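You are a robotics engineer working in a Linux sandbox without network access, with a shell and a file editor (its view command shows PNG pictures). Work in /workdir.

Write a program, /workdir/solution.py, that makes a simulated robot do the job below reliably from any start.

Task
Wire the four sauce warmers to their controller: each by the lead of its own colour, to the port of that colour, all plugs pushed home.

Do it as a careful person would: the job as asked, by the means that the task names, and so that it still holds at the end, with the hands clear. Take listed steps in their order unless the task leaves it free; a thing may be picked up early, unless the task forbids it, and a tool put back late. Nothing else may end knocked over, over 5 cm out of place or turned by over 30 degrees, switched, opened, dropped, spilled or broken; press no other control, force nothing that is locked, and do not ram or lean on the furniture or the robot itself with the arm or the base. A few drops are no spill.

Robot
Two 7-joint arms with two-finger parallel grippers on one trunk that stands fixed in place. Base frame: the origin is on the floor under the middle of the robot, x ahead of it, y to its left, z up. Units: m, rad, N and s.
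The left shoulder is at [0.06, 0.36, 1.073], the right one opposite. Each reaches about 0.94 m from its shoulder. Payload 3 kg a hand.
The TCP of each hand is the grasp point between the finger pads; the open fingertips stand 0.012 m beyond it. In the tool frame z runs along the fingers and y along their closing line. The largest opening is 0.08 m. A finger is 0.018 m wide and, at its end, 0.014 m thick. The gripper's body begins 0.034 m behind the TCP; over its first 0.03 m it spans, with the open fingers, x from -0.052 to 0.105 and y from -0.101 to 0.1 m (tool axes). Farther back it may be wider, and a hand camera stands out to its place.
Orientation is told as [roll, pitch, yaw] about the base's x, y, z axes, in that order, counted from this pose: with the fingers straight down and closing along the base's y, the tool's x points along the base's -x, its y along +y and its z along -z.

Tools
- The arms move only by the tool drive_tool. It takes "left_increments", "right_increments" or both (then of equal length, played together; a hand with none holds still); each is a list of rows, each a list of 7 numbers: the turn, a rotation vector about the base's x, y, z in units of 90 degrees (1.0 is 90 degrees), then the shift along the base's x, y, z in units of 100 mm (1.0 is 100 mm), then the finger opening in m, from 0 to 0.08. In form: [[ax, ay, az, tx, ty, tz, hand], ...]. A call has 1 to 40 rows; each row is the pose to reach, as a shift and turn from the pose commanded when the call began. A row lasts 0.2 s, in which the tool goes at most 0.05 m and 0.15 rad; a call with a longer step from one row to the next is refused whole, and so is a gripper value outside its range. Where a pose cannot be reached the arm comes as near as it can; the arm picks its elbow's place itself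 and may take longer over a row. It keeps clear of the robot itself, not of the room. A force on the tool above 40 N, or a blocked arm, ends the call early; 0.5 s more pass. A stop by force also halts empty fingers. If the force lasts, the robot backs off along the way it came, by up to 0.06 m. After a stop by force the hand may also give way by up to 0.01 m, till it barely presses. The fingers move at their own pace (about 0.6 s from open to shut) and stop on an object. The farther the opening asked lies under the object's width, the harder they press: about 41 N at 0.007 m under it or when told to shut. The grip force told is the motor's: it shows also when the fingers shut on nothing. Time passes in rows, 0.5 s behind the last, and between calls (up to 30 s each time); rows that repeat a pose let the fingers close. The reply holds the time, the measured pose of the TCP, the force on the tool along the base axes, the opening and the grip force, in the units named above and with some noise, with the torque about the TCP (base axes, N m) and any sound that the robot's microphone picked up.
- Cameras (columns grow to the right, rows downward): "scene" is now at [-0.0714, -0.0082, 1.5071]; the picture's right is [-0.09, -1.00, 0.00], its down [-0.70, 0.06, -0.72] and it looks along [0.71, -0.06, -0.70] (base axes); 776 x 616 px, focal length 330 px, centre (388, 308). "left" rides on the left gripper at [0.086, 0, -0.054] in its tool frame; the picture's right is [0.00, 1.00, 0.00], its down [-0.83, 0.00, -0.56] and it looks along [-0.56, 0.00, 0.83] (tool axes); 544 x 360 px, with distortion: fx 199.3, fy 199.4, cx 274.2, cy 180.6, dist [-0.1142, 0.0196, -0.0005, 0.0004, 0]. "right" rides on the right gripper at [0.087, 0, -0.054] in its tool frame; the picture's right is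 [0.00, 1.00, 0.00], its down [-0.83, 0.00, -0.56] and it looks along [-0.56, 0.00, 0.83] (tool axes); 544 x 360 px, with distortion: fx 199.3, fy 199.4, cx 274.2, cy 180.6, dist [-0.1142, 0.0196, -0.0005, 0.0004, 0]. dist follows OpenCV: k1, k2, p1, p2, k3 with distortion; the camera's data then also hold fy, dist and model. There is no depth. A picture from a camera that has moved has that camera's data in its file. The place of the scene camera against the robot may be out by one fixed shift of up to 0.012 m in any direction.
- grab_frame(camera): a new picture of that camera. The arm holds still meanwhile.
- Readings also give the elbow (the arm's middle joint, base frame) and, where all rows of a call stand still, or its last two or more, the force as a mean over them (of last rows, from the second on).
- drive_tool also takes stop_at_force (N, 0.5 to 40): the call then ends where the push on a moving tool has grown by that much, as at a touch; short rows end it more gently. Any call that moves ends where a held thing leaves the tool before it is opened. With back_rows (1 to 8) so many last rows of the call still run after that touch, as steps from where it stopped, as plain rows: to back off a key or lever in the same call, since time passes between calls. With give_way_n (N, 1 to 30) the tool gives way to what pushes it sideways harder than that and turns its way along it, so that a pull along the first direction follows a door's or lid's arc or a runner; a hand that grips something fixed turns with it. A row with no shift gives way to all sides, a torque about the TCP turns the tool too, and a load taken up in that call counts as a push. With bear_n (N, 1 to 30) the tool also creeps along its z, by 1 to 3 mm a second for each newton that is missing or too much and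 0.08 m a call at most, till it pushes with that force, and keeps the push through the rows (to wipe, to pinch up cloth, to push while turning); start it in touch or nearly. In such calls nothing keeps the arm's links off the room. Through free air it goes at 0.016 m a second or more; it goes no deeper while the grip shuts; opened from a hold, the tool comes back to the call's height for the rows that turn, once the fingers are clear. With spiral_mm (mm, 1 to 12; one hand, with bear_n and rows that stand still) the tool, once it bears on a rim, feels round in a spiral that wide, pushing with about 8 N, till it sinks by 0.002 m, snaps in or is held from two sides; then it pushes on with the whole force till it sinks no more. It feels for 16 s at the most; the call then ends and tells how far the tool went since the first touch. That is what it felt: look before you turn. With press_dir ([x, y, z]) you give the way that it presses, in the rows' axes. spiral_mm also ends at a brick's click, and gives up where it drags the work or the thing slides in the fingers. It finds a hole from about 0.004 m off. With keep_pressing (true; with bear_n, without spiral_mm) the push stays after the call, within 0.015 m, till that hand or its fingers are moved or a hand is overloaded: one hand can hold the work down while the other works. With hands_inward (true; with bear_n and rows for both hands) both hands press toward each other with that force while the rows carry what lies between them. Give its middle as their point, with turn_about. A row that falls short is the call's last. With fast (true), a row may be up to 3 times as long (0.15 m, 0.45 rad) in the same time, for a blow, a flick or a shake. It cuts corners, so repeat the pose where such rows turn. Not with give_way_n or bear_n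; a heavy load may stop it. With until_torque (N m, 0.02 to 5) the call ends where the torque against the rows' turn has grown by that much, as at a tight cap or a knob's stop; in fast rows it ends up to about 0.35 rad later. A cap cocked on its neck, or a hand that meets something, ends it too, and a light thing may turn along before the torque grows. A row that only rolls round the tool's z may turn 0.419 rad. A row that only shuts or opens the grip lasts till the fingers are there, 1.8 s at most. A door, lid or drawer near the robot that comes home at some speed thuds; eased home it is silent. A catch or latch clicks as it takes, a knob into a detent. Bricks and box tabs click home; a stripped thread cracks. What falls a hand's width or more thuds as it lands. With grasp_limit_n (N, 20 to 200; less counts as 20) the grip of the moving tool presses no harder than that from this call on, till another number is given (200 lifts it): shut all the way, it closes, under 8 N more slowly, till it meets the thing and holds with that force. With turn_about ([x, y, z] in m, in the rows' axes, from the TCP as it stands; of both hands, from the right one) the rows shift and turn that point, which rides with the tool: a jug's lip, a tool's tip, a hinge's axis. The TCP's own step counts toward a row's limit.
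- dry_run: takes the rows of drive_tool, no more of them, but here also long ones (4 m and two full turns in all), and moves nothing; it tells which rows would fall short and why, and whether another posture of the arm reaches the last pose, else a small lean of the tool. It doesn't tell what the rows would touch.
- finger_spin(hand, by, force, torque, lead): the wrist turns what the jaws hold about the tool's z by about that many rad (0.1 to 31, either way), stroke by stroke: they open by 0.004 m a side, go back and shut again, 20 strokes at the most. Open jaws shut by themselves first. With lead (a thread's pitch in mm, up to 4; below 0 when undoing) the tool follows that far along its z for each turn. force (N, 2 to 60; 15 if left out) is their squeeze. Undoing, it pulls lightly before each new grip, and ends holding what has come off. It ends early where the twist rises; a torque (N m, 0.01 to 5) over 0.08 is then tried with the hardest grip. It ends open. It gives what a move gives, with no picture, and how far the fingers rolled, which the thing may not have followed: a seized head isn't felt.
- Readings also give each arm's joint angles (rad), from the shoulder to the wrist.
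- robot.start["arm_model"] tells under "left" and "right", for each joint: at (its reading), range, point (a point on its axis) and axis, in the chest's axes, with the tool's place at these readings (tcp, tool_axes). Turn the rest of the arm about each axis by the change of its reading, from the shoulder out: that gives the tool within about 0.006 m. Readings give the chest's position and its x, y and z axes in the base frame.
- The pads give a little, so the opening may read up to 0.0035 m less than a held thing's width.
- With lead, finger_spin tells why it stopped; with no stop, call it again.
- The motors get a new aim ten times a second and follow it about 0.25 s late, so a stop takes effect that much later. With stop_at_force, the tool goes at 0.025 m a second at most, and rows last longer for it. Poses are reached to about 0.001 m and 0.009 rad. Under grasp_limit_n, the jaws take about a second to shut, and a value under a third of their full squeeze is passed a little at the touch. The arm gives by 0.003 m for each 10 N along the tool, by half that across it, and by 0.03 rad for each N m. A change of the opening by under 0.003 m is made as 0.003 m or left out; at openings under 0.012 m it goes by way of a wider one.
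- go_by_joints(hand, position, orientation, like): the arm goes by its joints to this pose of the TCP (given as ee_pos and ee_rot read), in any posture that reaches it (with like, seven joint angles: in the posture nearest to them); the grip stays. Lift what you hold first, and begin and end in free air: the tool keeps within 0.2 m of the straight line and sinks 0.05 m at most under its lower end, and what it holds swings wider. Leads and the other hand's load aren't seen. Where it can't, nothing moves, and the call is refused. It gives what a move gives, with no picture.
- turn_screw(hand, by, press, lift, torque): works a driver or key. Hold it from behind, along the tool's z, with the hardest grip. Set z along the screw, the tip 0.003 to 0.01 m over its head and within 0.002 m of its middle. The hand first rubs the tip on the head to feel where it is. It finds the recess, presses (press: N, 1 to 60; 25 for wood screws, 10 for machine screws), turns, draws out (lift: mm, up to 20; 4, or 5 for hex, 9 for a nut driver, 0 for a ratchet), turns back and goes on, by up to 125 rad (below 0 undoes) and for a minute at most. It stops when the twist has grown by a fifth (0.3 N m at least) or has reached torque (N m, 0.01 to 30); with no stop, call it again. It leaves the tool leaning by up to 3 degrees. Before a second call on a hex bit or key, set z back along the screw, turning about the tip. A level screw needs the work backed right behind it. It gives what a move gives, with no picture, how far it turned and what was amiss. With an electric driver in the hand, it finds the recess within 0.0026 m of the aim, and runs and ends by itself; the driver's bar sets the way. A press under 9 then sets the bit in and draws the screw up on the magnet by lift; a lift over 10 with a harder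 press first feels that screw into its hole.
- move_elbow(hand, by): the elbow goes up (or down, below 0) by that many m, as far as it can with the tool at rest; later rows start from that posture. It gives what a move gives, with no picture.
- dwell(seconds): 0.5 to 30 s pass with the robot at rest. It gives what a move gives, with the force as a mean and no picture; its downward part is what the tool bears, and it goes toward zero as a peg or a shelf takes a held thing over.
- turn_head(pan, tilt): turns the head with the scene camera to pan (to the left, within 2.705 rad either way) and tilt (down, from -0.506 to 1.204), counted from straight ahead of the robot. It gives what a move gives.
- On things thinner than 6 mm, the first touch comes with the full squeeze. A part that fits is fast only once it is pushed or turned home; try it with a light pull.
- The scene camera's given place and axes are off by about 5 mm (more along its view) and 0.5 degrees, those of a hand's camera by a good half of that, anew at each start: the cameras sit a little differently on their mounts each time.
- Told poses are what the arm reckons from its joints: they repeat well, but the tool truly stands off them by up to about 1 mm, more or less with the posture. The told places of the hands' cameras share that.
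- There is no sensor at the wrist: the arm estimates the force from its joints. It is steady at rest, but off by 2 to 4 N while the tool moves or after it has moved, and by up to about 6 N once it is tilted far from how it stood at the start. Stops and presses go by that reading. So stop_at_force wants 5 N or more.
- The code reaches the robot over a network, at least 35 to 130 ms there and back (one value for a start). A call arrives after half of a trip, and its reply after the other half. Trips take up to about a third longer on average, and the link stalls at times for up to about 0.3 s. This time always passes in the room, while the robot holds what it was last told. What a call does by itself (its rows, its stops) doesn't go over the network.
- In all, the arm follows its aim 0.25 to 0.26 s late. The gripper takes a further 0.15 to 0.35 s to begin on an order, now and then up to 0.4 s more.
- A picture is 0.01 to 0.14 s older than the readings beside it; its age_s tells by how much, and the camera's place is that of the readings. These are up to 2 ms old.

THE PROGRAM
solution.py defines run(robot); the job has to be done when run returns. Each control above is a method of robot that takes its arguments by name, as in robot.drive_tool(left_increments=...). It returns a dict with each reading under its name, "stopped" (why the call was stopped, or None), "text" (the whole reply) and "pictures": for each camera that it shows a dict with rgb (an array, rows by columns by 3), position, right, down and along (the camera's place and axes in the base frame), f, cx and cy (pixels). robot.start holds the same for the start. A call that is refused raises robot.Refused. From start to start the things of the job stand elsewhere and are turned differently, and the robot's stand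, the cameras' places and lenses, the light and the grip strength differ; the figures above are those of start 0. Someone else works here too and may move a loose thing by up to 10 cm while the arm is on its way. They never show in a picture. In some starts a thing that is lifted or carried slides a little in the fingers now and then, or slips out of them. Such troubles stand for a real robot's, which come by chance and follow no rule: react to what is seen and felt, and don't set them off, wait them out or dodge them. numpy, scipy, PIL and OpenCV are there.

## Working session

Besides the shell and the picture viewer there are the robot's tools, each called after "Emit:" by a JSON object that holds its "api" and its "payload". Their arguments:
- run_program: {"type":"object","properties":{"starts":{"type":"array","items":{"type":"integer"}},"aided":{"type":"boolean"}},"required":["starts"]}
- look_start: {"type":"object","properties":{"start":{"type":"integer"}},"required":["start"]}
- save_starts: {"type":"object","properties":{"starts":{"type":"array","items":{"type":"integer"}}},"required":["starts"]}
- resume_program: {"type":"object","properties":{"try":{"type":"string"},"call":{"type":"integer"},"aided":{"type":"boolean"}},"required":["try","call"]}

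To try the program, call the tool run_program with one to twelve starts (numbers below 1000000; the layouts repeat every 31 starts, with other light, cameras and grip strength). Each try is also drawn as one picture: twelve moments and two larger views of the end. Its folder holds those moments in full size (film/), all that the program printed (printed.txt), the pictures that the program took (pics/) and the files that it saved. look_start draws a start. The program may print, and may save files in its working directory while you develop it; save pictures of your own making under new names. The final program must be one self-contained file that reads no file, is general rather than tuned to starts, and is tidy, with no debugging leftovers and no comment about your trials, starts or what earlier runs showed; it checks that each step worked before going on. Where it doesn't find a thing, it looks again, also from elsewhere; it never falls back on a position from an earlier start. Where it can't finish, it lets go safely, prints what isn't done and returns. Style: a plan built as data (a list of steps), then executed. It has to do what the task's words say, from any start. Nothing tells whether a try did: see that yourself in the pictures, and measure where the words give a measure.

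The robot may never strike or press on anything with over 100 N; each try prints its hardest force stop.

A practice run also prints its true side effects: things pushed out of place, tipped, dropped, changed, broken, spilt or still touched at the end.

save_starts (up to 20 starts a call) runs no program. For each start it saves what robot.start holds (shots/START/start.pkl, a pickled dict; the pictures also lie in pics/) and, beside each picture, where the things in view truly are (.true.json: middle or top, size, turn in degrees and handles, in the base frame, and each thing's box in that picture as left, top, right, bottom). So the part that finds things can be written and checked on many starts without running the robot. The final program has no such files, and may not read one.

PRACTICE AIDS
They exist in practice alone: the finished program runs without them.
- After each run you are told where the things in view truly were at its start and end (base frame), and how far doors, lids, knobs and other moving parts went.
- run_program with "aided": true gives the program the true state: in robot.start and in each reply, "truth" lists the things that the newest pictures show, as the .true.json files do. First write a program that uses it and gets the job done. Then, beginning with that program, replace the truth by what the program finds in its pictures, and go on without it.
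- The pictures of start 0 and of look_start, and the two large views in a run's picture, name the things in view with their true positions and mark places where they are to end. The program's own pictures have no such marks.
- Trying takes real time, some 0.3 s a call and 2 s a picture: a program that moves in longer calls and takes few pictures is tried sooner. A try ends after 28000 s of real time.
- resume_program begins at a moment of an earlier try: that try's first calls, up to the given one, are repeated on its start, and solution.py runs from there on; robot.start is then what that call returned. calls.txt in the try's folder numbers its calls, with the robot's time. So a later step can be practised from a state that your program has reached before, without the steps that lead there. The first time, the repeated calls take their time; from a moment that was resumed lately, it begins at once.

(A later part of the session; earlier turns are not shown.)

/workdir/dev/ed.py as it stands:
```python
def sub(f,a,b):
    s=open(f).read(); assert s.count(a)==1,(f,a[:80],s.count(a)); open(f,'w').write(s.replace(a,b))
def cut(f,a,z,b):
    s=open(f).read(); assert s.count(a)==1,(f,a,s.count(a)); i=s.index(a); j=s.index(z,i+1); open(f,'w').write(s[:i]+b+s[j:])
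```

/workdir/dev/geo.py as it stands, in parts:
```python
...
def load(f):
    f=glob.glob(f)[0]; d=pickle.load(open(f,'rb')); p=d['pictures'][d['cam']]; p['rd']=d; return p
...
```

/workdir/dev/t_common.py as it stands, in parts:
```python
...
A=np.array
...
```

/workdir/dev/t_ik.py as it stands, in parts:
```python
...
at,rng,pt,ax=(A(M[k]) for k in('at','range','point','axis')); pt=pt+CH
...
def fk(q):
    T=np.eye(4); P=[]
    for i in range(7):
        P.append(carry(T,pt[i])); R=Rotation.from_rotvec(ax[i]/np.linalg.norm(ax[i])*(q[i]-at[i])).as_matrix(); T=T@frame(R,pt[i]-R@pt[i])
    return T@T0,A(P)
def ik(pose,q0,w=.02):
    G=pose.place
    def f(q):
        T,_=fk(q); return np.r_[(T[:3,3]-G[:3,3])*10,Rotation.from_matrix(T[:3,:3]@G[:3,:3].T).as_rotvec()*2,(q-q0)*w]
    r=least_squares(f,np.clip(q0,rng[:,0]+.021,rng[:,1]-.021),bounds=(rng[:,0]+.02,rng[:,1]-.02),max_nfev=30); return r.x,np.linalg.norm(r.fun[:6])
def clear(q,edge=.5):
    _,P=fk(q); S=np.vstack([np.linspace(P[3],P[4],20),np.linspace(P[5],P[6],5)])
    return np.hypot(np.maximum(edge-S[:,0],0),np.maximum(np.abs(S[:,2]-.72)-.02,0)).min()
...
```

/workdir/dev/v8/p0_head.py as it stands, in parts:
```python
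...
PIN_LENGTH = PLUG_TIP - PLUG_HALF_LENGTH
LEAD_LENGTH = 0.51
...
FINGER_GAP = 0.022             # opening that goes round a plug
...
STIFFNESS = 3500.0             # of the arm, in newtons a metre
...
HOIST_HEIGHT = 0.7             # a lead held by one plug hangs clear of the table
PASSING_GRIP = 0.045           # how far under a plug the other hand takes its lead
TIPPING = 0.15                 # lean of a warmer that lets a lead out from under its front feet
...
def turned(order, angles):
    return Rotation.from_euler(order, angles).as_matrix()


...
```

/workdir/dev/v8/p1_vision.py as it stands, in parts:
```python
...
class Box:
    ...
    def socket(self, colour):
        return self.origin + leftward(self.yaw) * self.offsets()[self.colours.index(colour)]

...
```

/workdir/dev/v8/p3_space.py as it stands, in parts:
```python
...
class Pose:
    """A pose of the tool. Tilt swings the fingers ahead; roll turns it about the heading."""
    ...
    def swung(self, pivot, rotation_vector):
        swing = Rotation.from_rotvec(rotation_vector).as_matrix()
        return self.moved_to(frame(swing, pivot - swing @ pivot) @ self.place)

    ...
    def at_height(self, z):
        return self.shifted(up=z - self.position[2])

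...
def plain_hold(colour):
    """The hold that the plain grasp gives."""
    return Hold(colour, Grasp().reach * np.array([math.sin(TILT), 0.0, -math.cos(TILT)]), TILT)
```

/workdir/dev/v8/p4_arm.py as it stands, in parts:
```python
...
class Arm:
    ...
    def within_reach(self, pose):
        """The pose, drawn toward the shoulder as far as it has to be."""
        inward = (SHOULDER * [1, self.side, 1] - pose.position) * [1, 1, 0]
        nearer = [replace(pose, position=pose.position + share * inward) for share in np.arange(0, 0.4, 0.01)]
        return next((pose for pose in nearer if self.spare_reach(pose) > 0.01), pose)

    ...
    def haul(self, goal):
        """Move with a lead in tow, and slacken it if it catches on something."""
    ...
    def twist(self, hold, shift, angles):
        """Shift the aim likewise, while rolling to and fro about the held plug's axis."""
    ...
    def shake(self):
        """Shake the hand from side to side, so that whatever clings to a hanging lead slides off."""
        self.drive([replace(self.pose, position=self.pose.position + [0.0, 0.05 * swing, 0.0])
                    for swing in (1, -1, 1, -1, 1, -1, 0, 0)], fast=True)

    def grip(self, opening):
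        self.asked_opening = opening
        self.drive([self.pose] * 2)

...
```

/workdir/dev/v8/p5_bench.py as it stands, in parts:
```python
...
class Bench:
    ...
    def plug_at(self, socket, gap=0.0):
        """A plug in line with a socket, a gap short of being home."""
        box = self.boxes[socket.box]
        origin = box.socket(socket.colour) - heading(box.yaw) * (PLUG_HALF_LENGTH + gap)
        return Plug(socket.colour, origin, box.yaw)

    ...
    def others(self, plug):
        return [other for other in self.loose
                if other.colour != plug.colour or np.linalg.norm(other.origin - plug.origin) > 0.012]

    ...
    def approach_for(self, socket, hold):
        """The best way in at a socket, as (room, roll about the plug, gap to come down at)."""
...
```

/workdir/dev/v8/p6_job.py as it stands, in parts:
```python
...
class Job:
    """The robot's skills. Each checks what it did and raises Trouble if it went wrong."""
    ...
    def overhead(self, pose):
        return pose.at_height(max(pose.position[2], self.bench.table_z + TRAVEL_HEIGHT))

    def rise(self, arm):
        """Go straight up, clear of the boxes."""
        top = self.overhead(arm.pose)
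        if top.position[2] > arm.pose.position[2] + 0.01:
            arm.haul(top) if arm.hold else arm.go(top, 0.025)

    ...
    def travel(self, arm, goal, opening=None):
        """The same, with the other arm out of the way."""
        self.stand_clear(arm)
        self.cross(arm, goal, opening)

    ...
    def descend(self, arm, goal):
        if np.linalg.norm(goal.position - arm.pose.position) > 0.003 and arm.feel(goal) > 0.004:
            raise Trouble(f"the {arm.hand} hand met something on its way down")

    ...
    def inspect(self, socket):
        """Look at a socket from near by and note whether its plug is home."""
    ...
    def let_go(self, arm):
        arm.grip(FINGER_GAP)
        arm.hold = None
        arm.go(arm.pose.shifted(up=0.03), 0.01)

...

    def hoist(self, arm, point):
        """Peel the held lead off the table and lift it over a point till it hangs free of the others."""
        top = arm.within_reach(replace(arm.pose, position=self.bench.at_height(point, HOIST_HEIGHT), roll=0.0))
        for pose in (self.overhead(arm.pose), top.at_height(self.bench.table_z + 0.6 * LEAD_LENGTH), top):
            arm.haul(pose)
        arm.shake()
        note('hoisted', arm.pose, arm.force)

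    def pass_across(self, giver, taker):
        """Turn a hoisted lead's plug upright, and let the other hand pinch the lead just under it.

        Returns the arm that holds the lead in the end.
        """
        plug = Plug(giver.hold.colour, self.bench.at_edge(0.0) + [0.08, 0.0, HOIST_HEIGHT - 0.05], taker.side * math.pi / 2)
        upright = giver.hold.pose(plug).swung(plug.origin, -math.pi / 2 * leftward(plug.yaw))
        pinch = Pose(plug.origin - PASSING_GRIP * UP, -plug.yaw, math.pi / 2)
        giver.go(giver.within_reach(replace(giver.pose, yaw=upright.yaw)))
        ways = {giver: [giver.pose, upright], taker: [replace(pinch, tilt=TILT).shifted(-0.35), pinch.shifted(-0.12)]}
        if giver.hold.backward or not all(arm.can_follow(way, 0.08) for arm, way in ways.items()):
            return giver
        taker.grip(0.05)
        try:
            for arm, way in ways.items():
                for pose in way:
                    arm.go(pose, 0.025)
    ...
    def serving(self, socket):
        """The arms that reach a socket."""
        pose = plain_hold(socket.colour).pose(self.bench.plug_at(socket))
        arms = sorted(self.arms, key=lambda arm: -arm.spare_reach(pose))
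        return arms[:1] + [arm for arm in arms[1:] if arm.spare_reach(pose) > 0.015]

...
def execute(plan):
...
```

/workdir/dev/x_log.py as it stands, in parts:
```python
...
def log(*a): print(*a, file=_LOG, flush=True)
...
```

```bash
cd /workdir; ls; cat dev/sum.sh; cat dev/notes.sh; cat dev/e_res.py; grep -h "hoisted" runs/051_start*/log.txt | head -50
```

```text
__pycache__
dev
pics
runs
shots
solution.py
start0
#!/bin/bash
# sum.sh NNN : troubles, stops, and odd events of each start
for d in /workdir/runs/$1_start*; do echo "== $(basename $d) takes $(grep -c '^take' $d/log.txt) puts $(grep -c '^put' $d/log.txt) tows $(grep -c '^tow' $d/log.txt) rakes $(grep -c '^rake' $d/log.txt) seats: $(grep '^seat' $d/log.txt | tail -8 | awk '{printf "%.1f%s ", $5*1000, ($6=="True"?"":"?")}')"
grep -E "^(TROUBLE|hanging|tipped|Trace|haul stop)|passed its limit" $d/log.txt | sed -E 's/ F \[.*passed its limit.*/ LIMIT/' | cut -c1-130; done
#!/bin/bash
# notes.sh run [regex-to-drop]
grep -v "^  #" /workdir/runs/$1/log.txt | grep -v "^   " | grep -Ev "^(box|carry|hover|hold|probe|slip|level|straighten|STEP (cal|surv|feel)|table${2:+|$2})" | sed -E 's/ 747\.[0-9]\]/]/g; s/ p-?[0-9]+\.[0-9]//g; s/\.[0-9] / /g; s/\.[0-9]\]/]/g; s/  +/ /g; s/\[ /[/g' | cut -c1-190

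def resumed_job(spy):
    start = dict(spy.start); start['pictures'] = {}
    for h in HANDS:
        rep = spy.grab_frame(camera=h); pics = {**start['pictures'], **rep['pictures']}; start.update(rep); start['pictures'] = pics
    spy.start = start; spy.last.update(start)
    job = Job(spy); b = job.bench
    for arm in job.arms: job.rise(arm)
    job.stand_clear(); job.calibrate(); job.survey(); job.surveyed = False
    T = [t for h in HANDS for t in spy.grab_frame(camera=h)['truth']]
    b.filled = {s for c in COLOURS for s in (Socket(CONTROLLER, c), Socket(c, c))
                if any(t['name'] == c + ' plug' and np.linalg.norm(t['centre'] - b.plug_at(s).origin) < 0.012 for t in T)}
    b.home = set(b.filled); b.felt_home = set(b.filled); log('filled', *map(str, b.filled))
    return job
hoisted P[ 563.  349. 1439.] y-90 t0.30 r-0.00 [-0.6  1.3 -2.2] @53 p16
hoisted P[ 532. -422. 1440.] y97 t0.30 r-0.00 [ 0.   0.4 -1.5] @85 p20
hoisted P[ 550. -476. 1440.] y-101 t0.30 r-0.00 [ 1.7  0.4 -2. ] @380 p70
hoisted P[ 570.  217. 1441.] y-87 t0.30 r0.00 [-0.1 -0.8 -1. ] @57 p18
hoisted P[ 548. -408. 1441.] y90 t0.31 r-0.00 [ 1.6 -0.3  0.3] @91 p22
hoisted P[ 532. -526. 1441.] y-109 t0.30 r0.00 [-0.3  0.8  0.4] @394 p76
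hoisted P[ 610.  264. 1439.] y-63 t0.30 r0.00 [-0.4 -1.8  0. ] @53 p16
hoisted P[ 516. -238. 1440.] y123 t0.30 r0.00 [-0.8  2.1 -0.3] @87 p20
hoisted P[ 555. -455. 1440.] y-99 t0.30 r-0.00 [-0.6  1.9  1. ] @424 p78
hoisted P[ 549.  292. 1440.] y-102 t0.30 r0.00 [-0.9 -0.6 -0.4] @53 p16
hoisted P[ 550. -395. 1440.] y90 t0.30 r0.00 [0.4 2.9 0.9] @87 p20
hoisted P[ 505.  353. 1441.] y-124 t0.30 r0.00 [-1.   0.5 -2.1] @53 p16
hoisted P[ 510. -208. 1442.] y124 t0.30 r0.00 [0.7 0.7 0.1] @88 p20
hoisted P[ 566. -406. 1441.] y-90 t0.30 r-0.00 [ 0.5 -0.4 -0.1] @419 p75
hoisted P[ 561.  356. 1440.] y-88 t0.30 r0.00 [ 0.6 -0.1 -0.2] @53 p16
hoisted P[ 549. -220. 1441.] y101 t0.30 r0.00 [-0.1 -0.7  1.2] @85 p20
hoisted P[ 561. -446. 1440.] y-94 t0.30 r0.00 [-1.3  0.1  0.6] @404 p74
hoisted P[ 527.  358. 1441.] y-109 t0.31 r0.00 [-1.   0.2 -1.1] @53 p16
hoisted P[ 566. -220. 1441.] y89 t0.30 r0.00 [1.2 1.  1.3] @86 p20
hoisted P[ 544. -445. 1439.] y-104 t0.30 r-0.00 [0.5 0.9 2.2] @616 p112
hoisted P[ 527.  382. 1440.] y-108 t0.31 r0.00 [0.4 0.8 2.2] @53 p16
hoisted P[ 566. -222. 1440.] y88 t0.30 r0.00 [-1.4  0.   0.9] @86 p20
hoisted P[ 544. -445. 1440.] y-106 t0.30 r-0.00 [-1.1  0.3  0.7] @435 p80
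hoisted P[ 561.  415. 1440.] y-80 t0.30 r-0.00 [ 0.7 -0.7 -0.9] @53 p16
hoisted P[ 578. -310. 1441.] y82 t0.30 r-0.00 [-1.1 -0.1 -0.3] @86 p20
hoisted P[ 542. -387. 1442.] y-105 t0.30 r0.00 [ 0.3  0.1 -0.8] @382 p70
hoisted P[ 577.  356. 1440.] y-80 t0.30 r-0.00 [-0.5  0.4  0.4] @57 p18
hoisted P[ 511. -211. 1440.] y123 t0.29 r-0.00 [ 1.7 -1.1 -1. ] @95 p24
hoisted P[ 555. -404. 1440.] y-97 t0.30 r-0.00 [0.7 1.  0.2] @390 p76
hoisted P[ 560.  275. 1441.] y-95 t0.30 r0.00 [-0.8  1.6 -0.3] @57 p18
hoisted P[ 593. -207. 1440.] y71 t0.30 r0.00 [-1.3 -1.2  1.6] @90 p22
hoisted P[ 539. -439. 1440.] y-109 t0.30 r0.00 [ 0.9 -0.3  0.8] @470 p85
hoisted P[ 555.  383. 1441.] y-88 t0.30 r0.00 [ 0.8  0.1 -0.4] @53 p16
hoisted P[ 565. -246. 1441.] y90 t0.30 r0.00 [0.4 0.5 0.6] @85 p20
hoisted P[ 544. -438. 1440.] y-105 t0.30 r0.00 [-0.1  0.  -0.3] @425 p80
```

```bash
cd /workdir; cat dev/x_log.py | head -120; cat dev/x_tail.py; cat dev/build.sh
```

```text
# ---- dev only
import pickle, time
_LOG = open('log.txt', 'a')
np.set_printoptions(precision=4, suppress=True, linewidth=200)
def log(*a): print(*a, file=_LOG, flush=True)
class Spy:
    def __init__(s, r): s.r = r; s.start = r.start; s.Refused = r.Refused; s.n = 0; s.calls = 0; s.truth = r.start.get('truth'); s.last = dict(r.start); s.tag = ''
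    def __getattr__(s, name):
        def call(**kw):
            t = time.time(); rep = getattr(s.r, name)(**kw); s.calls += 1
            s.truth = rep.get('truth', s.truth)
            if name == 'grab_frame':
                s.n += 1; pickle.dump({**s.last, **rep, 'cam': kw['camera']}, open(f'p{s.n:03d}_{s.tag}_{kw["camera"]}.pkl', 'wb'))
                log(f'  #{s.calls} pic {s.n} {kw["camera"]}')
            elif name == 'dry_run': log(f'  #{s.calls} dry', [(k, str(rep[k])[:150]) for k in rep if 'short' in k], '%.1fs' % (time.time() - t))
            else:
                s.last.update(rep)
                for h in HANDS:
                    if h + '_increments' in kw or kw.get('hand') == h:
                        extra = [l for l in rep['text'].split('\n') if 'joints allow' not in l and not l.startswith(('left_', 'right_', 'clock', 'chest', 'head', 'truth'))]
                        log(f"  #{s.calls} [{rep['clock']:.1f} {time.time()-t:.0f}s] {h[0]}{len(kw.get(h+'_increments',[]))}", rep[h+'_ee_pos'], rep[h+'_ee_rot'], 'F', rep[h+'_wrist_force'], 'op', rep[h+'_opening'], {k: v for k, v in kw.items() if 'incr' not in k} or '', rep['stopped'] or '', extra or '')
            return rep
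        return call
def tplugs(spy, c): return [np.array(t['centre']) for t in spy.truth or [] if t['name'] == c + ' plug']
MAX_TROUBLES, MAX_CLOCK = 10, 2600
class Abort(Exception): pass
def _fmt(a):
    if isinstance(a, Plug): return f"{a.colour}{np.round(a.origin*1000,1)} y{math.degrees(a.yaw):.0f} p{math.degrees(a.pitch):.1f}"
    if isinstance(a, Box): return f"{np.round(a.origin*1000,1)} y{math.degrees(a.yaw):.1f}"
    if isinstance(a, Pose): return f"P{np.round(a.position*1000)} y{math.degrees(a.yaw):.0f} t{a.tilt:.2f} r{a.roll:.2f}"
    if isinstance(a, Grasp): return f"G(a{a.along*1000:.0f} u{a.turn:.2f} t{a.tilt:.2f} r{a.roll:.2f} c{a.clearance*1000:.0f} e{a.entry*1000:.0f})"
    if isinstance(a, np.ndarray): return str(np.round(a, 1))
    if isinstance(a, float): return f"{a:.4f}"
    return str(a)
def note(*a):
    log(*map(_fmt, a), '@%d p%d' % (_SPY.calls, _SPY.n) if not a[0].startswith('  ') else '')
    if a[0] == 'TROUBLE':
        _SPY.troubles += 1
        if _SPY.troubles > MAX_TROUBLES: raise Abort('troubles')
    if a[0] in ('fetch', 'STEP') and _SPY.last['clock'] > MAX_CLOCK: raise Abort('clock')
    if _SPY.truth:
        for x in a:
            if isinstance(x, Plug) and x.origin[2] > .2 and a[0] in ('hover', 'hanging', 'hanging near'):
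                P = tplugs(_SPY, x.colour)
                if P: log('      err', np.round((x.origin - min(P, key=lambda p: np.linalg.norm(p - x.origin))) * 1000, 1)); break
_run = run
def run(robot):
    global _SPY
    _SPY = Spy(robot); _SPY.troubles = 0
    try: _run(_SPY)
    except Abort as e: print('abort', e)
    except Exception:
        import traceback; log(traceback.format_exc()); print(traceback.format_exc()[-400:])
#!/bin/bash
cd /workdir/dev
P="p0_head.py p1_vision.py p2_plugs.py p3_space.py p4_arm.py p5_bench.py p6_job.py"
if [ "$1" = final ]; then cat $P | grep -v '^ *note(' > ../solution.py; else cat $P x_log.py x_tail.py $2 > ../solution.py; fi
cd ..; python3 -m py_compile solution.py; python3 -m pyflakes solution.py 2>/dev/null; wc -l solution.py
```

```bash
cd /workdir; dev/notes.sh 051_start81 | head -70; grep -l "^hanging" runs/0[3-5]*/log.txt
```

```text
STEP set_aside yellow @33 p12
set aside left yellow[556 83 746] y258 yellow[599 75. 746] y258 @38 p14
take yellow[557. 83 746] y259 0.4485 left G(a0 u0.00 t0.30 r0.00 c1 e0) @42 p15
hoisted P[549. 292. 1440.] y-102 t0.30 r0.00 [-0 -0 -0] @53 p16
put yellow[675. 580 746] y86 0.0000 0.0000 @60 p16
set aside left yellow[586 559 746] y95 yellow[675 579 746] y101 @71 p18
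STEP set_aside red @71 p18
set aside right red[545. -199 746] y92 red[588 -198 746] y92 @71 p18
take red[545 -199 746] y92 0.4666 right G(a0 u0.00 t0.30 r0.00 c1 e0) @76 p19
hoisted P[550. -395. 1440.] y90 t0.30 r0.00 [0 2 0] @87 p20
put red[675. -679 746] y-86 0.0000 0.0000 @94 p20
set aside right red[678 -687 746] y263 red[578 -649 746] y-92 @105 p22
STEP free_lead green @105 p22
pinned None -0.5100 @105 p22
STEP free_lead blue @105 p22
pinned None -0.5100 @113 p26
STEP wire green @113 p26
fetch the green warmer green[681 -181 746] y103 green[638 -190 746] y103 | way @116 p27
take green[681 -181 746] y103 0.5634 right G(a-5 u0.00 t0.30 r0.00 c1 e0) @117 p27
seat the green warmer 0.0008 True @148 p31
fetch the green port green[638 -191 746] y103 | way @156 p34
take green[638 -191 746] y103 0.5169 right G(a0 u0.00 t0.30 r0.00 c1 e0) @157 p34
seat the green port 0.0022 True @191 p38
STEP wire blue @191 p38
fetch the blue port blue[676 153 746] y328 | way @211 p47
take blue[676 153 746] y328 0.2278 right G(a0 u0.00 t0.30 r0.12 c1 e0) @213 p47
seat the blue port 0.0009 True @243 p51
hanging blue[504. -1. 469] y0 @267 p59
reach right P[390. -54. 840.] y63 t0.30 r0.00 P[390. -54. 519.] y63 t1.20 r0.00 P[477. -54. 469.] y63 t1.20 r0.00 P[504. -1. 469.] y63 t1.20 r0.00 @271 p59
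TROUBLE the right arm was stopped: stopped in row 6 (right hand): the arm was blocked; the commanded pose is now the measured one @278 p59
TROUBLE the right arm fell short @279 p59
TROUBLE the right arm fell short @280 p59
TROUBLE the right arm fell short @281 p59
TROUBLE the right arm fell short @282 p59
TROUBLE the right arm fell short @283 p59
TROUBLE the right arm fell short @284 p59
TROUBLE the right arm fell short @285 p59
TROUBLE the right arm fell short @286 p59
TROUBLE the right arm fell short @287 p59
TROUBLE the right arm fell short @289 p59
runs/030_start24/log.txt
runs/032_start22/log.txt
runs/033_start16/log.txt
runs/033_start22/log.txt
runs/046_start70/log.txt
runs/046_start73/log.txt
runs/048_start73/log.txt
runs/051_start81/log.txt
```

```bash
cd /workdir; cat dev/t_ik.py
```

```text
from t_common import *
np.set_printoptions(precision=2)
M=rd('/workdir/shots/0/start.pkl')['arm_model']['right']; CH=A([0,0,1.073])
at,rng,pt,ax=(A(M[k]) for k in('at','range','point','axis')); pt=pt+CH
T0=frame(A(M['tool_axes']).T,A(M['tcp'])+CH)
def fk(q):
    T=np.eye(4); P=[]
    for i in range(7):
        P.append(carry(T,pt[i])); R=Rotation.from_rotvec(ax[i]/np.linalg.norm(ax[i])*(q[i]-at[i])).as_matrix(); T=T@frame(R,pt[i]-R@pt[i])
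    return T@T0,A(P)
def ik(pose,q0,w=.02):
    G=pose.place
    def f(q):
        T,_=fk(q); return np.r_[(T[:3,3]-G[:3,3])*10,Rotation.from_matrix(T[:3,:3]@G[:3,:3].T).as_rotvec()*2,(q-q0)*w]
    r=least_squares(f,np.clip(q0,rng[:,0]+.021,rng[:,1]-.021),bounds=(rng[:,0]+.02,rng[:,1]-.02),max_nfev=30); return r.x,np.linalg.norm(r.fun[:6])
def clear(q,edge=.5):
    _,P=fk(q); S=np.vstack([np.linspace(P[3],P[4],20),np.linspace(P[5],P[6],5)])
    return np.hypot(np.maximum(edge-S[:,0],0),np.maximum(np.abs(S[:,2]-.72)-.02,0)).min()
def follow(way,q):
    worst=0
    for a,b in zip(way,way[1:]):
        for p in a.steps_to(b,.05,.2): q,e=ik(p,q); worst=max(worst,e)
    return q,worst
if __name__=='__main__':
  rest=Pose(A([.47,-.42,1.01]),0,0); q0,_=ik(rest,at)
  for y,z in ((0,.47),(-.25,.47),(0,.6),(-.25,.6)):
    for tilt in (1.2,1.0):
      out=[]
      for turn in (0,.3,.6,.9,1.1):
        goal=Pose(A([.5,y,z]),turn,tilt); before=goal.shifted(-.06); outside=replace(before,position=A([.39,before.position[1],z+.05]))
        q,e=follow([rest,replace(outside,tilt=.3).at_height(.91),outside,before,goal],q0)
        out.append('%.1f: c%.3f e%.2f j5 %.1f j6 %.1f'%(turn,clear(q),e,q[4],q[5]))
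      print(y,z,tilt,' | '.join(out),flush=True)
```

```bash
cd /workdir/dev; cat > t_ik2.py <<'EOF'
from t_ik import *
print(rng.T)
rs=np.random.default_rng(0)
for y,z in ((0,.47),(-.25,.47),(0,.62)):
  for tilt,turn in ((1.2,0),(1.2,.5),(1.57,0),(1.57,.5),(.9,0),(.9,.5)):
    goal=Pose(A([.5,y,z]),turn,tilt); sols=[]
    for k in range(14):
        q,e=ik(goal,rs.uniform(rng[:,0],rng[:,1]),w=.003)
        if e<.01: sols.append((clear(q),q,fk(q)[1][3]))
    sols.sort(key=lambda s:-s[0])
    print(y,z,tilt,turn,len(sols),*['c%.2f %s e%s'%(c,np.round(q,1),np.round(e,2)) for c,q,e in sols[:1]],flush=True)
EOF
timeout 550 python3 t_ik2.py
```

```text
[[-2.86 -1.73 -2.86  0.1  -2.86 -0.58 -3.65]
 [ 2.86  1.73  2.86  3.04  2.86  3.12  2.08]]
0 0.47 1.2 0 7 c0.18 [-1.7 -1.7  2.6  1.4 -1.7  0.7 -3.1] e[ 0.14 -0.06  0.96]
0 0.47 1.2 0.5 4 c0.18 [ 1.3  1.6 -0.4  1.6 -2.5  1.  -2.7] e[ 0.17 -0.07  0.98]
0 0.47 1.57 0 0
0 0.47 1.57 0.5 0
0 0.47 0.9 0 0
0 0.47 0.9 0.5 2 c0.14 [ 1.4  1.6 -0.5  1.5 -2.7  0.5 -2.5] e[ 0.16 -0.06  0.98]
-0.25 0.47 1.2 0 3 c0.19 [-1.9 -1.7  2.7  1.8 -2.2  1.  -2.5] e[ 0.19 -0.08  0.96]
-0.25 0.47 1.2 0.5 4 c0.19 [ 1.   1.7 -0.4  1.9 -2.8  1.5 -2.5] e[ 0.24 -0.12  0.96]
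-0.25 0.47 1.57 0 1 c0.19 [ 0.5  1.7 -0.   1.7 -2.6  1.8 -3. ] e[ 0.32 -0.21  0.95]
-0.25 0.47 1.57 0.5 1 c0.16 [ 0.1  1.7 -0.   1.7  2.7  1.9 -3.2] e[ 0.36 -0.33  0.95]
-0.25 0.47 0.9 0 5 c0.13 [ 1.   1.5 -0.4  1.9 -2.6  0.8 -2.5] e[ 0.26 -0.11  1.02]
-0.25 0.47 0.9 0.5 2 c0.10 [ 0.2  1.4 -0.   1.9  2.8  1.  -3.2] e[ 0.38 -0.3   1.06]
0 0.62 1.2 0 4 c0.10 [-1.2 -1.7  2.2  1.8 -1.5  0.2 -2.9] e[ 0.02 -0.05  0.99]
0 0.62 1.2 0.5 3 c0.09 [-1.2 -1.7  2.3  1.9 -2.5  0.6 -2.1] e[ 0.01 -0.05  0.99]
0 0.62 1.57 0 3 c0.13 [ 1.4  1.3 -0.3  1.8 -1.8  1.2 -3.1] e[ 0.15 -0.05  1.07]
0 0.62 1.57 0.5 3 c0.12 [ 1.7  1.6 -0.6  1.9 -2.1  1.1 -2.5] e[ 0.05 -0.04  1.  ]
0 0.62 0.9 0 9 c0.08 [-2.8 -1.1 -2.7  2.  -2.4  1.1 -3.6] e[ 0.35 -0.23  1.15]
0 0.62 0.9 0.5 0
```

```bash
cd /workdir; grep -E "^  #(27[0-9]|28[0-2]) " runs/051_start81/log.txt | cut -c1-330; python3 - <<'EOF'
import pickle,glob
for f in sorted(glob.glob('/workdir/runs/051_start81/p0[5-6]*.pkl'))[-3:]:
    d=pickle.load(open(f,'rb')); print(f, d['right_joint angles'], d['right_elbow'])
EOF
```

```text
  #270 dry [('right hand would fall short', 'row 5, 6 (row 5: joint 5 at its end (1 is at the shoulder); short by 0.162 m and 0.471 rad; another posture of the arm reaches the last pose)')] 0.5s
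  #271 dry [] 0.2s
  #272 [590.0 3s] r10 [0.3905, -0.056, 0.9099] [0.003, -0.299, 1.099] F [-0.9, 2.2, 1.3] op 0.0599   
  #273 [592.2 2s] r4 [0.3898, -0.0538, 0.8404] [0.003, -0.299, 1.099] F [-1.9, 2.9, 1.1] op 0.0599   
  #274 [596.8 4s] r17 [0.3901, -0.0537, 0.5192] [-0.007, -1.208, 1.103] F [-3.7, 2.4, 1.7] op 0.0599   
  #275 [598.8 2s] r6 [0.4678, -0.0528, 0.4729] [-0.005, -1.202, 1.108] F [-3.8, 2.1, 0.4] op 0.0599  stopped in row 6 (right hand): the arm was blocked; the commanded pose is now the measured one ['the right forearm leant on something, up to 52 N', 'stops so far: 1', 'stopped in row 6 (right hand): the arm was blocked; the comma
  #276 [600.5 2s] r5 [0.3901, -0.0547, 0.5191] [-0.007, -1.202, 1.108] F [-2.8, 2.4, 0.5] op 0.0599   ['stops so far: 1']
  #277 [605.4 4s] r17 [0.3893, -0.0547, 0.8386] [0.0, -0.3, 1.094] F [-1.7, 1.4, 1.0] op 0.0599   ['stops so far: 1']
  #278 [607.5 2s] r3 [0.3895, -0.055, 0.8393] [-0.002, -0.089, 1.105] F [-1.1, 1.9, 0.7] op 0.0599   ['right hand out of reach, approached as far as the arm can: row 3 (row 3: joint 5, 6 at its end (1 is at the shoulder); short by 0.002 m and 0.087 rad)', 'stops so far: 1']
  #279 [608.3 1s] r3 [0.389, -0.0562, 0.8442] [-0.002, -0.089, 1.103] F [-0.6, 3.3, 0.7] op 0.0599   ['right hand out of reach, approached as far as the arm can: row 1 (row 1: joint 5, 6 at its end (1 is at the shoulder); short by 0.019 m and 0.0 rad)', 'stops so far: 1']
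  #280 [609.1 1s] r3 [0.3874, -0.057, 0.8534] [-0.009, -0.106, 1.105] F [-0.9, 2.6, 1.2] op 0.0599   ['right hand out of reach, approached as far as the arm can: row 1 (row 1: joint 5, 6 at its end (1 is at the shoulder); short by 0.013 m and 0.017 rad)', 'stops so far: 1']
  #281 [609.9 1s] r3 [0.3863, -0.0576, 0.8615] [-0.012, -0.119, 1.105] F [-0.8, 1.5, 1.1] op 0.0599   ['right hand out of reach, approached as far as the arm can: row 1 (row 1: joint 5, 6 at its end (1 is at the shoulder); short by 0.011 m and 0.017 rad)', 'stops so far: 1']
  #282 [610.6 1s] r2 [0.3866, -0.0582, 0.8666] [-0.012, -0.119, 1.105] F [-1.9, 2.3, 1.1] op 0.0599   ['right hand out of reach, approached as far as the arm can: row 1 (row 1: joint 5, 6 at its end (1 is at the shoulder); short by 0.019 m and 0.0 rad)', 'stops so far: 1']
/workdir/runs/051_start81/p057__left.pkl [0.026, -0.323, -0.171, 2.58, -0.07, 0.887, -0.087] [0.0369, -0.375, 1.398]
/workdir/runs/051_start81/p058__right.pkl [0.49, 0.302, 0.169, 2.74, -0.457, 0.115, 1.103] [0.205, -0.2672, 1.351]
/workdir/runs/051_start81/p059__right.pkl [0.269, 0.215, -0.251, 2.998, -0.707, -0.087, 0.726] [0.2061, -0.3408, 1.365]
```

```bash
cd /workdir/dev; cat > e_tmp.py <<'EOF'

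def unplug(self, socket):
    bench, arm, hold = self.bench, self.serving(socket)[0], plain_hold(socket.colour)
    _, roll, _ = bench.approach_for(socket, hold)
    plug = bench.plug_at(socket)
    pose = hold.pose(plug, roll)
    self.travel(arm, pose, FINGER_GAP)
    self.descend(arm, pose)
    arm.grip(0.0)
    axes, start, idle = turned("z", plug.yaw), arm.pose.position, arm.force
    twists = self.twists(arm, hold, socket)
    force, stalls, way = np.zeros(3), 0, 0.0
    log('UNPLUG', socket, arm.opening, twists)
    for _ in range(20):
        wanted = 9.0 + 2 * stalls
        shift = axes @ [-np.clip((wanted - force[0]) / STIFFNESS, 0.0, 0.002), *(force[1:] - np.clip(force[1:], -2.5, 2.5)) / (2 * STIFFNESS)]
        reply = arm.twist(hold, shift, twists)
        progress = (start - arm.pose.position) @ axes[:, 0] - way
        way, force = way + progress, (arm.force - idle) @ axes
        stalls = stalls + 1 if progress < 0.0004 else stalls
        log('PULL %.1f' % (way * 1000), np.round(force, 1), arm.opening)
        if way > PIN_LENGTH + 0.004 or reply['stopped']:
            break
    self.let_go(arm); self.rise(arm)
    before = bench.boxes[socket.box].origin
    self.inspect(socket)
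    log('RESULT', socket, 'filled', socket in bench.filled, 'box moved', np.round((bench.boxes[socket.box].origin - before) * 1000, 1))

def _run(spy):
    job = Job(spy)
    execute([(job.calibrate,), (job.survey,), (job.feel_table,), (job.set_aside, 'red'), (job.wire, 'green')])
    for s in list(job.bench.home):
        execute([(unplug, job, s)])
EOF
PYTHONPATH=. python3 - <<'EOF'
from ed import *
cut('p6_job.py','    def hoist(self, arm, point):','        arm.shake()','''    def hoist(self, arm, point):
        """Peel the held lead off the table and lift it over a point till it hangs free of the others."""
        peeled = replace(arm.pose, position=self.bench.at_height(point, 0.6 * LEAD_LENGTH), roll=0.0)
        top = peeled.swung(peeled.position, [0.0, -HOIST_LEAN, 0.0]).at_height(self.bench.table_z + HOIST_HEIGHT)
        for pose in (self.overhead(arm.pose), peeled, top):
            arm.haul(arm.within_reach(pose))
''')
sub('p6_job.py','replace(giver.pose, yaw=upright.yaw)','Pose(giver.pose.position, upright.yaw)')
sub('p0_head.py','PASSING_GRIP =','HOIST_LEAN = 0.45              # of the fingers ahead, so that the hand reaches over the table up there\nPASSING_GRIP =')
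EOF
cat ed.py; sed -n '/def hoist/,/def pass_across/p' p6_job.py; ./build.sh dev e_tmp.py
```

```text
def sub(f,a,b):
    s=open(f).read(); assert s.count(a)==1,(f,a[:80],s.count(a)); open(f,'w').write(s.replace(a,b))
def cut(f,a,z,b):
    s=open(f).read(); assert s.count(a)==1,(f,a,s.count(a)); i=s.index(a); j=s.index(z,i+1); open(f,'w').write(s[:i]+b+s[j:])
    def hoist(self, arm, point):
        """Peel the held lead off the table and lift it over a point till it hangs free of the others."""
        peeled = replace(arm.pose, position=self.bench.at_height(point, 0.6 * LEAD_LENGTH), roll=0.0)
        top = peeled.swung(peeled.position, [0.0, -HOIST_LEAN, 0.0]).at_height(self.bench.table_z + HOIST_HEIGHT)
        for pose in (self.overhead(arm.pose), peeled, top):
            arm.haul(arm.within_reach(pose))
        arm.shake()
        note('hoisted', arm.pose, arm.force)

    def pass_across(self, giver, taker):
2374 solution.py
```

Emit:
{"api": "run_program", "payload": {"starts": [17,81,2,3], "aided": true}}

```text
start 17: the program ran to its end; ended at 416 s after 187 calls; force stops 0; side effects: none; picture: runs/052_start17/film.png
truly, at the start (base frame, m): red lead middle [0.571, -0.223, 0.743]; red plug middle [0.537, -0.076, 0.746], turned 141.0 degrees; red plug middle [0.581, -0.073, 0.746], turned -178.0 degrees; yellow lead middle [0.673, 0.256, 0.742]; yellow plug middle [0.655, 0.106, 0.746], turned -177.0 degrees; yellow plug middle [0.699, 0.107, 0.746], turned -33.0 degrees; green lead middle [0.638, -0.28, 0.743]; green plug middle [0.667, -0.133, 0.746], turned -122.0 degrees; green plug middle [0.71, -0.145, 0.746], turned -36.0 degrees; blue lead middle [0.758, 0.083, 0.742]; blue plug middle [0.667, -0.037, 0.746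], turned -64.0 degrees; blue plug middle [0.706, -0.058, 0.746], turned -87.0 degrees; curry warmer middle [0.792, 0.133, 0.809], turned -84.0 degrees; pesto warmer middle [0.822, -0.244, 0.808], turned -94.0 degrees; gravy warmer middle [0.812, 0.284, 0.808], turned -80.0 degrees; cream warmer middle [0.851, -0.409, 0.808], turned -111.0 degrees
truly, at the end (base frame, m): red lead middle [0.662, -0.531, 0.744]; yellow lead middle [0.673, 0.256, 0.742]; yellow plug middle [0.655, 0.106, 0.746], turned -177.0 degrees; yellow plug middle [0.699, 0.107, 0.746], turned -33.0 degrees; green lead middle [0.587, -0.162, 0.742]; green plug middle [0.735, -0.111, 0.746], turned -47.0 degrees; green plug middle [0.733, -0.237, 0.746], turned -36.0 degrees; blue lead middle [0.758, 0.083, 0.742]; blue plug middle [0.667, -0.037, 0.746], turned -64.0 degrees; blue plug middle [0.706, -0.058, 0.746], turned -87.0 degrees; warmer controller middle [0.827, -0.057, 0.771], turned -97.0 degrees; pesto warmer middle [0.822, -0.244, 0.808], turned -94.0 degrees; curry warmer middle [0.792, 0.133, 0.809], turned -84.0 degrees; cream warmer middle [0.851, -0.409, 0.808], turned -111.0 degrees; gravy warmer middle [0.812, 0.284, 0.808], turned -80.0 degrees

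start 81: the program ran to its end; ended at 403 s after 183 calls; force stops 0; side effects: none; picture: runs/052_start81/film.png
truly, at the start (base frame, m): red lead middle [0.571, -0.348, 0.742]; red plug middle [0.545, -0.199, 0.746], turned -73.0 degrees; red plug middle [0.589, -0.198, 0.746], turned 6.0 degrees; yellow lead middle [0.609, 0.226, 0.743]; yellow plug middle [0.558, 0.084, 0.746], turned 155.0 degrees; yellow plug middle [0.6, 0.076, 0.746], turned 106.0 degrees; green lead middle [0.693, -0.332, 0.742]; green plug middle [0.639, -0.191, 0.746], turned -143.0 degrees; green plug middle [0.682, -0.182, 0.746], turned 13.0 degrees; blue lead middle [0.67, 0.249, 0.743]; blue plug middle [0.67, 0.101, 0.746], turned -19.0 degrees; blue plug middle [0.712, 0.102, 0.746], turned 28.0 degrees; curry warmer middle [0.839, 0.138, 0.808], turned -95.0 degrees; gravy warmer middle [0.832, 0.281, 0.808], turned -84.0 degrees; pesto warmer middle [0.866, -0.247, 0.808], turned -93.0 degrees
truly, at the end (base frame, m): red lead middle [0.656, -0.522, 0.743]; yellow lead middle [0.609, 0.226, 0.743]; yellow plug middle [0.558, 0.084, 0.746], turned 155.0 degrees; yellow plug middle [0.6, 0.076, 0.746], turned 106.0 degrees; green lead middle [0.618, -0.195, 0.742]; green plug middle [0.754, -0.111, 0.746], turned 24.0 degrees; green plug middle [0.774, -0.244, 0.746], turned -164.0 degrees; blue lead middle [0.67, 0.249, 0.743]; blue plug middle [0.67, 0.101, 0.746], turned -19.0 degrees; blue plug middle [0.712, 0.102, 0.746], turned 28.0 degrees; pesto warmer middle [0.866, -0.247, 0.808], turned -93.0 degrees; cream warmer middle [0.853, -0.386, 0.808], turned -86.0 degrees; warmer controller middle [0.84, -0.051, 0.771], turned -92.0 degrees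; curry warmer middle [0.839, 0.138, 0.808], turned -95.0 degrees; gravy warmer middle [0.832, 0.281, 0.808], turned -84.0 degrees

start 2: the program ran to its end; ended at 401 s after 184 calls; force stops 0; side effects: none; picture: runs/052_start2/film.png
truly, at the start (base frame, m): red lead middle [0.58, -0.286, 0.742]; red plug middle [0.555, -0.137, 0.746], turned -74.0 degrees; red plug middle [0.599, -0.137, 0.746], turned 5.0 degrees; yellow lead middle [0.504, 0.263, 0.739]; yellow plug middle [0.545, 0.118, 0.746], turned -135.0 degrees; yellow plug middle [0.585, 0.136, 0.746], turned -154.0 degrees; green lead middle [0.692, -0.2, 0.742]; green plug middle [0.648, -0.056, 0.746], turned -147.0 degrees; green plug middle [0.692, -0.049, 0.746], turned 8.0 degrees; blue lead middle [0.617, 0.224, 0.742]; blue plug middle [0.67, 0.083, 0.746], turned -139.0 degrees; blue plug middle [0.709, 0.104, 0.746], turned 0.0 degrees; gravy warmer middle [0.764, 0.326, 0.808], turned -90.0 degrees; curry warmer middle [0.817, 0.183, 0.808], turned -91.0 degrees; pesto warmer middle [0.831, -0.195, 0.808], turned -90.0 degrees; cream warmer middle [0.864, -0.344, 0.808], turned -99.0 degrees
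truly, at the end (base frame, m): red lead middle [0.666, -0.472, 0.743]; red plug middle [0.678, -0.628, 0.749], turned 86.0 degrees; red plug middle [0.582, -0.602, 0.746], turned -93.0 degrees; yellow lead middle [0.504, 0.263, 0.739]; yellow plug middle [0.545, 0.118, 0.746], turned -135.0 degrees; yellow plug middle [0.585, 0.136, 0.746], turned -154.0 degrees; green lead middle [0.597, -0.115, 0.742]; green plug middle [0.742, -0.058, 0.746], turned -42.0 degrees; green plug middle [0.743, -0.193, 0.746], turned -69.0 degrees; blue lead middle [0.617, 0.224, 0.742]; blue plug middle [0.67, 0.083, 0.746], turned -139.0 degrees; blue plug middle [0.709, 0.104, 0.746], turned 0.0 degrees; warmer controller middle [0.83, 0.003, 0.771], turned -92.0 degrees; pesto warmer middle [0.831, -0.195, 0.808], turned -91.0 degrees; curry warmer middle [0.817, 0.183, 0.808], turned -91.0 degrees; cream warmer middle [0.864, -0.344, 0.808], turned -99.0 degrees

start 3: the program ran to its end; ended at 406 s after 184 calls; force stops 0; side effects: none; picture: runs/052_start3/film.png
truly, at the start (base frame, m): red lead middle [0.58, -0.224, 0.742]; red plug middle [0.576, -0.073, 0.746], turned -18.0 degrees; red plug middle [0.62, -0.079, 0.746], turned -3.0 degrees; yellow lead middle [0.529, 0.227, 0.717]; yellow plug middle [0.591, 0.095, 0.747], turned -57.0 degrees; yellow plug middle [0.627, 0.122, 0.746], turned -110.0 degrees; green lead middle [0.695, -0.243, 0.742]; green plug middle [0.675, -0.094, 0.746], turned -156.0 degrees; green plug middle [0.719, -0.094, 0.746], turned -1.0 degrees; blue lead middle [0.69, 0.144, 0.742]; blue plug middle [0.624, 0.008, 0.746], turned 124.0 degrees; blue plug middle [0.666, -0.005, 0.746], turned -4.0 degrees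; pesto warmer middle [0.847, -0.235, 0.808], turned -84.0 degrees; curry warmer middle [0.86, 0.141, 0.808], turned -87.0 degrees; cream warmer middle [0.857, -0.379, 0.808], turned -86.0 degrees; gravy warmer middle [0.852, 0.284, 0.808], turned -91.0 degrees
truly, at the end (base frame, m): red lead middle [0.715, -0.536, 0.743]; red plug middle [0.728, -0.681, 0.749], turned 82.0 degrees; red plug middle [0.621, -0.672, 0.746], turned -156.0 degrees; yellow lead middle [0.529, 0.227, 0.717]; yellow plug middle [0.591, 0.095, 0.747], turned -57.0 degrees; yellow plug middle [0.627, 0.122, 0.746], turned -110.0 degrees; green lead middle [0.613, -0.195, 0.742]; green plug middle [0.761, -0.119, 0.746], turned 42.0 degrees; green plug middle [0.759, -0.246, 0.746], turned -91.0 degrees; blue lead middle [0.69, 0.144, 0.742]; blue plug middle [0.624, 0.008, 0.746], turned 124.0 degrees; blue plug middle [0.666, -0.005, 0.746], turned -4.0 degrees; pesto warmer middle [0.847, -0.235, 0.808], turned -84.0 degrees; cream warmer middle [0.857, -0.379, 0.808], turned -86.0 degrees; warmer controller middle [0.838, -0.043, 0.771], turned -83.0 degrees; curry warmer middle [0.86, 0.141, 0.808], turned -87.0 degrees
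```

```bash
cd /workdir; for d in runs/052_start*; do echo == $d; grep -E "^(hoisted|TROUBLE|STEP TR|RESULT|UNPLUG)" $d/log.txt | cut -c1-120; grep -E "^PULL" $d/log.txt | awk '{printf "%s:%s ", $2, ($3=="["?$4:$3)}'; echo; done
```

```text
== runs/052_start17
hoisted P[ 610. -276. 1440.] y94 t0.27 r-0.45 [0.2 0.9 0. ] @53 p16
UNPLUG the green warmer 0.0121 (-0.14, 0.14)
RESULT the green warmer filled False box moved [ 2.1 -1.2 -1.5]
UNPLUG the green port 0.0122 (-0.14, 0.14)
RESULT the green port filled False box moved [-0.1  0.  -0.1]
0.8:4.2 2.4:3. 4.2:4.7 7.1:[-3. 8.4:[-0.7 10.3:[-0.3 12.3:[-1. 14.6:0.7 0.8:0.6 2.3:3.5 4.6:2.6 7.9:[-3.9 9.8:[-0.3 11.3:[-0.5 13.6:[-1.6 15.6:[-0.7 
== runs/052_start2
hoisted P[ 610. -336. 1440.] y89 t0.31 r-0.46 [0.4 0.7 0. ] @53 p16
UNPLUG the green warmer 0.012 (-0.14, 0.14)
RESULT the green warmer filled False box moved [ 1.6 -0.8 -0.5]
UNPLUG the green port 0.0123 (-0.14, 0.14)
RESULT the green port filled False box moved [0.2 0.4 0.1]
1.5:4.1 3.2:0.5 6.0:[-4.8 8.2:0.5 9.2:[-1.6 10.8:[-0.1 13.4:0.7 15.2:[-0. 0.8:2.8 1.9:[8.5 2.6:2. 4.2:5. 6.8:1.9 8.9:1.5 10.8:[-0.8 12.6:0.2 14.9:[-0.1 
== runs/052_start3
hoisted P[ 662. -272. 1441.] y83 t0.35 r-0.45 [0.6 1.2 0.1] @53 p16
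UNPLUG the green port 0.0123 (-0.14, np.float64(0.14))
RESULT the green port filled False box moved [ 0.2 -0.1 -0.1]
UNPLUG the green warmer 0.0123 (-0.14, 0.14)
RESULT the green warmer filled False box moved [ 2.1 -0.9 -1.5]
1.3:5.7 2.5:4.4 3.9:3.4 5.9:1.9 8.3:[-1.9 10.0:[-0.7 12.3:0.2 14.1:[0.1 1.2:4.2 2.6:5.5 3.9:3.7 6.3:[-0.1 8.4:[-1.6 9.8:1.6 11.6:2.1 13.9:1.8 16.0:2.3 
== runs/052_start81
hoisted P[ 610. -399. 1439.] y91 t0.29 r-0.45 [-0.6  2.7 -0.6] @53 p16
UNPLUG the green port 0.0122 (-0.14, 0.14)
RESULT the green port filled False box moved [-0.1 -0.3 -0. ]
UNPLUG the green warmer 0.0122 (np.float64(-0.10500000000000001), np.float64(0.17500000000000002))
RESULT the green warmer filled False box moved [ 0.3 -0.2 -0.3]
1.2:3.4 2.4:4.4 5.1:0.8 7.7:[-3.6 8.5:[-1.9 11.2:[0.4 12.6:[-0.4 14.4:[0.1 0.6:3.6 1.8:3.8 3.2:3.7 4.9:4.7 7.1:0. 9.4:0.4 11.7:0.5 13.5:0.2 15.5:0.5 
```

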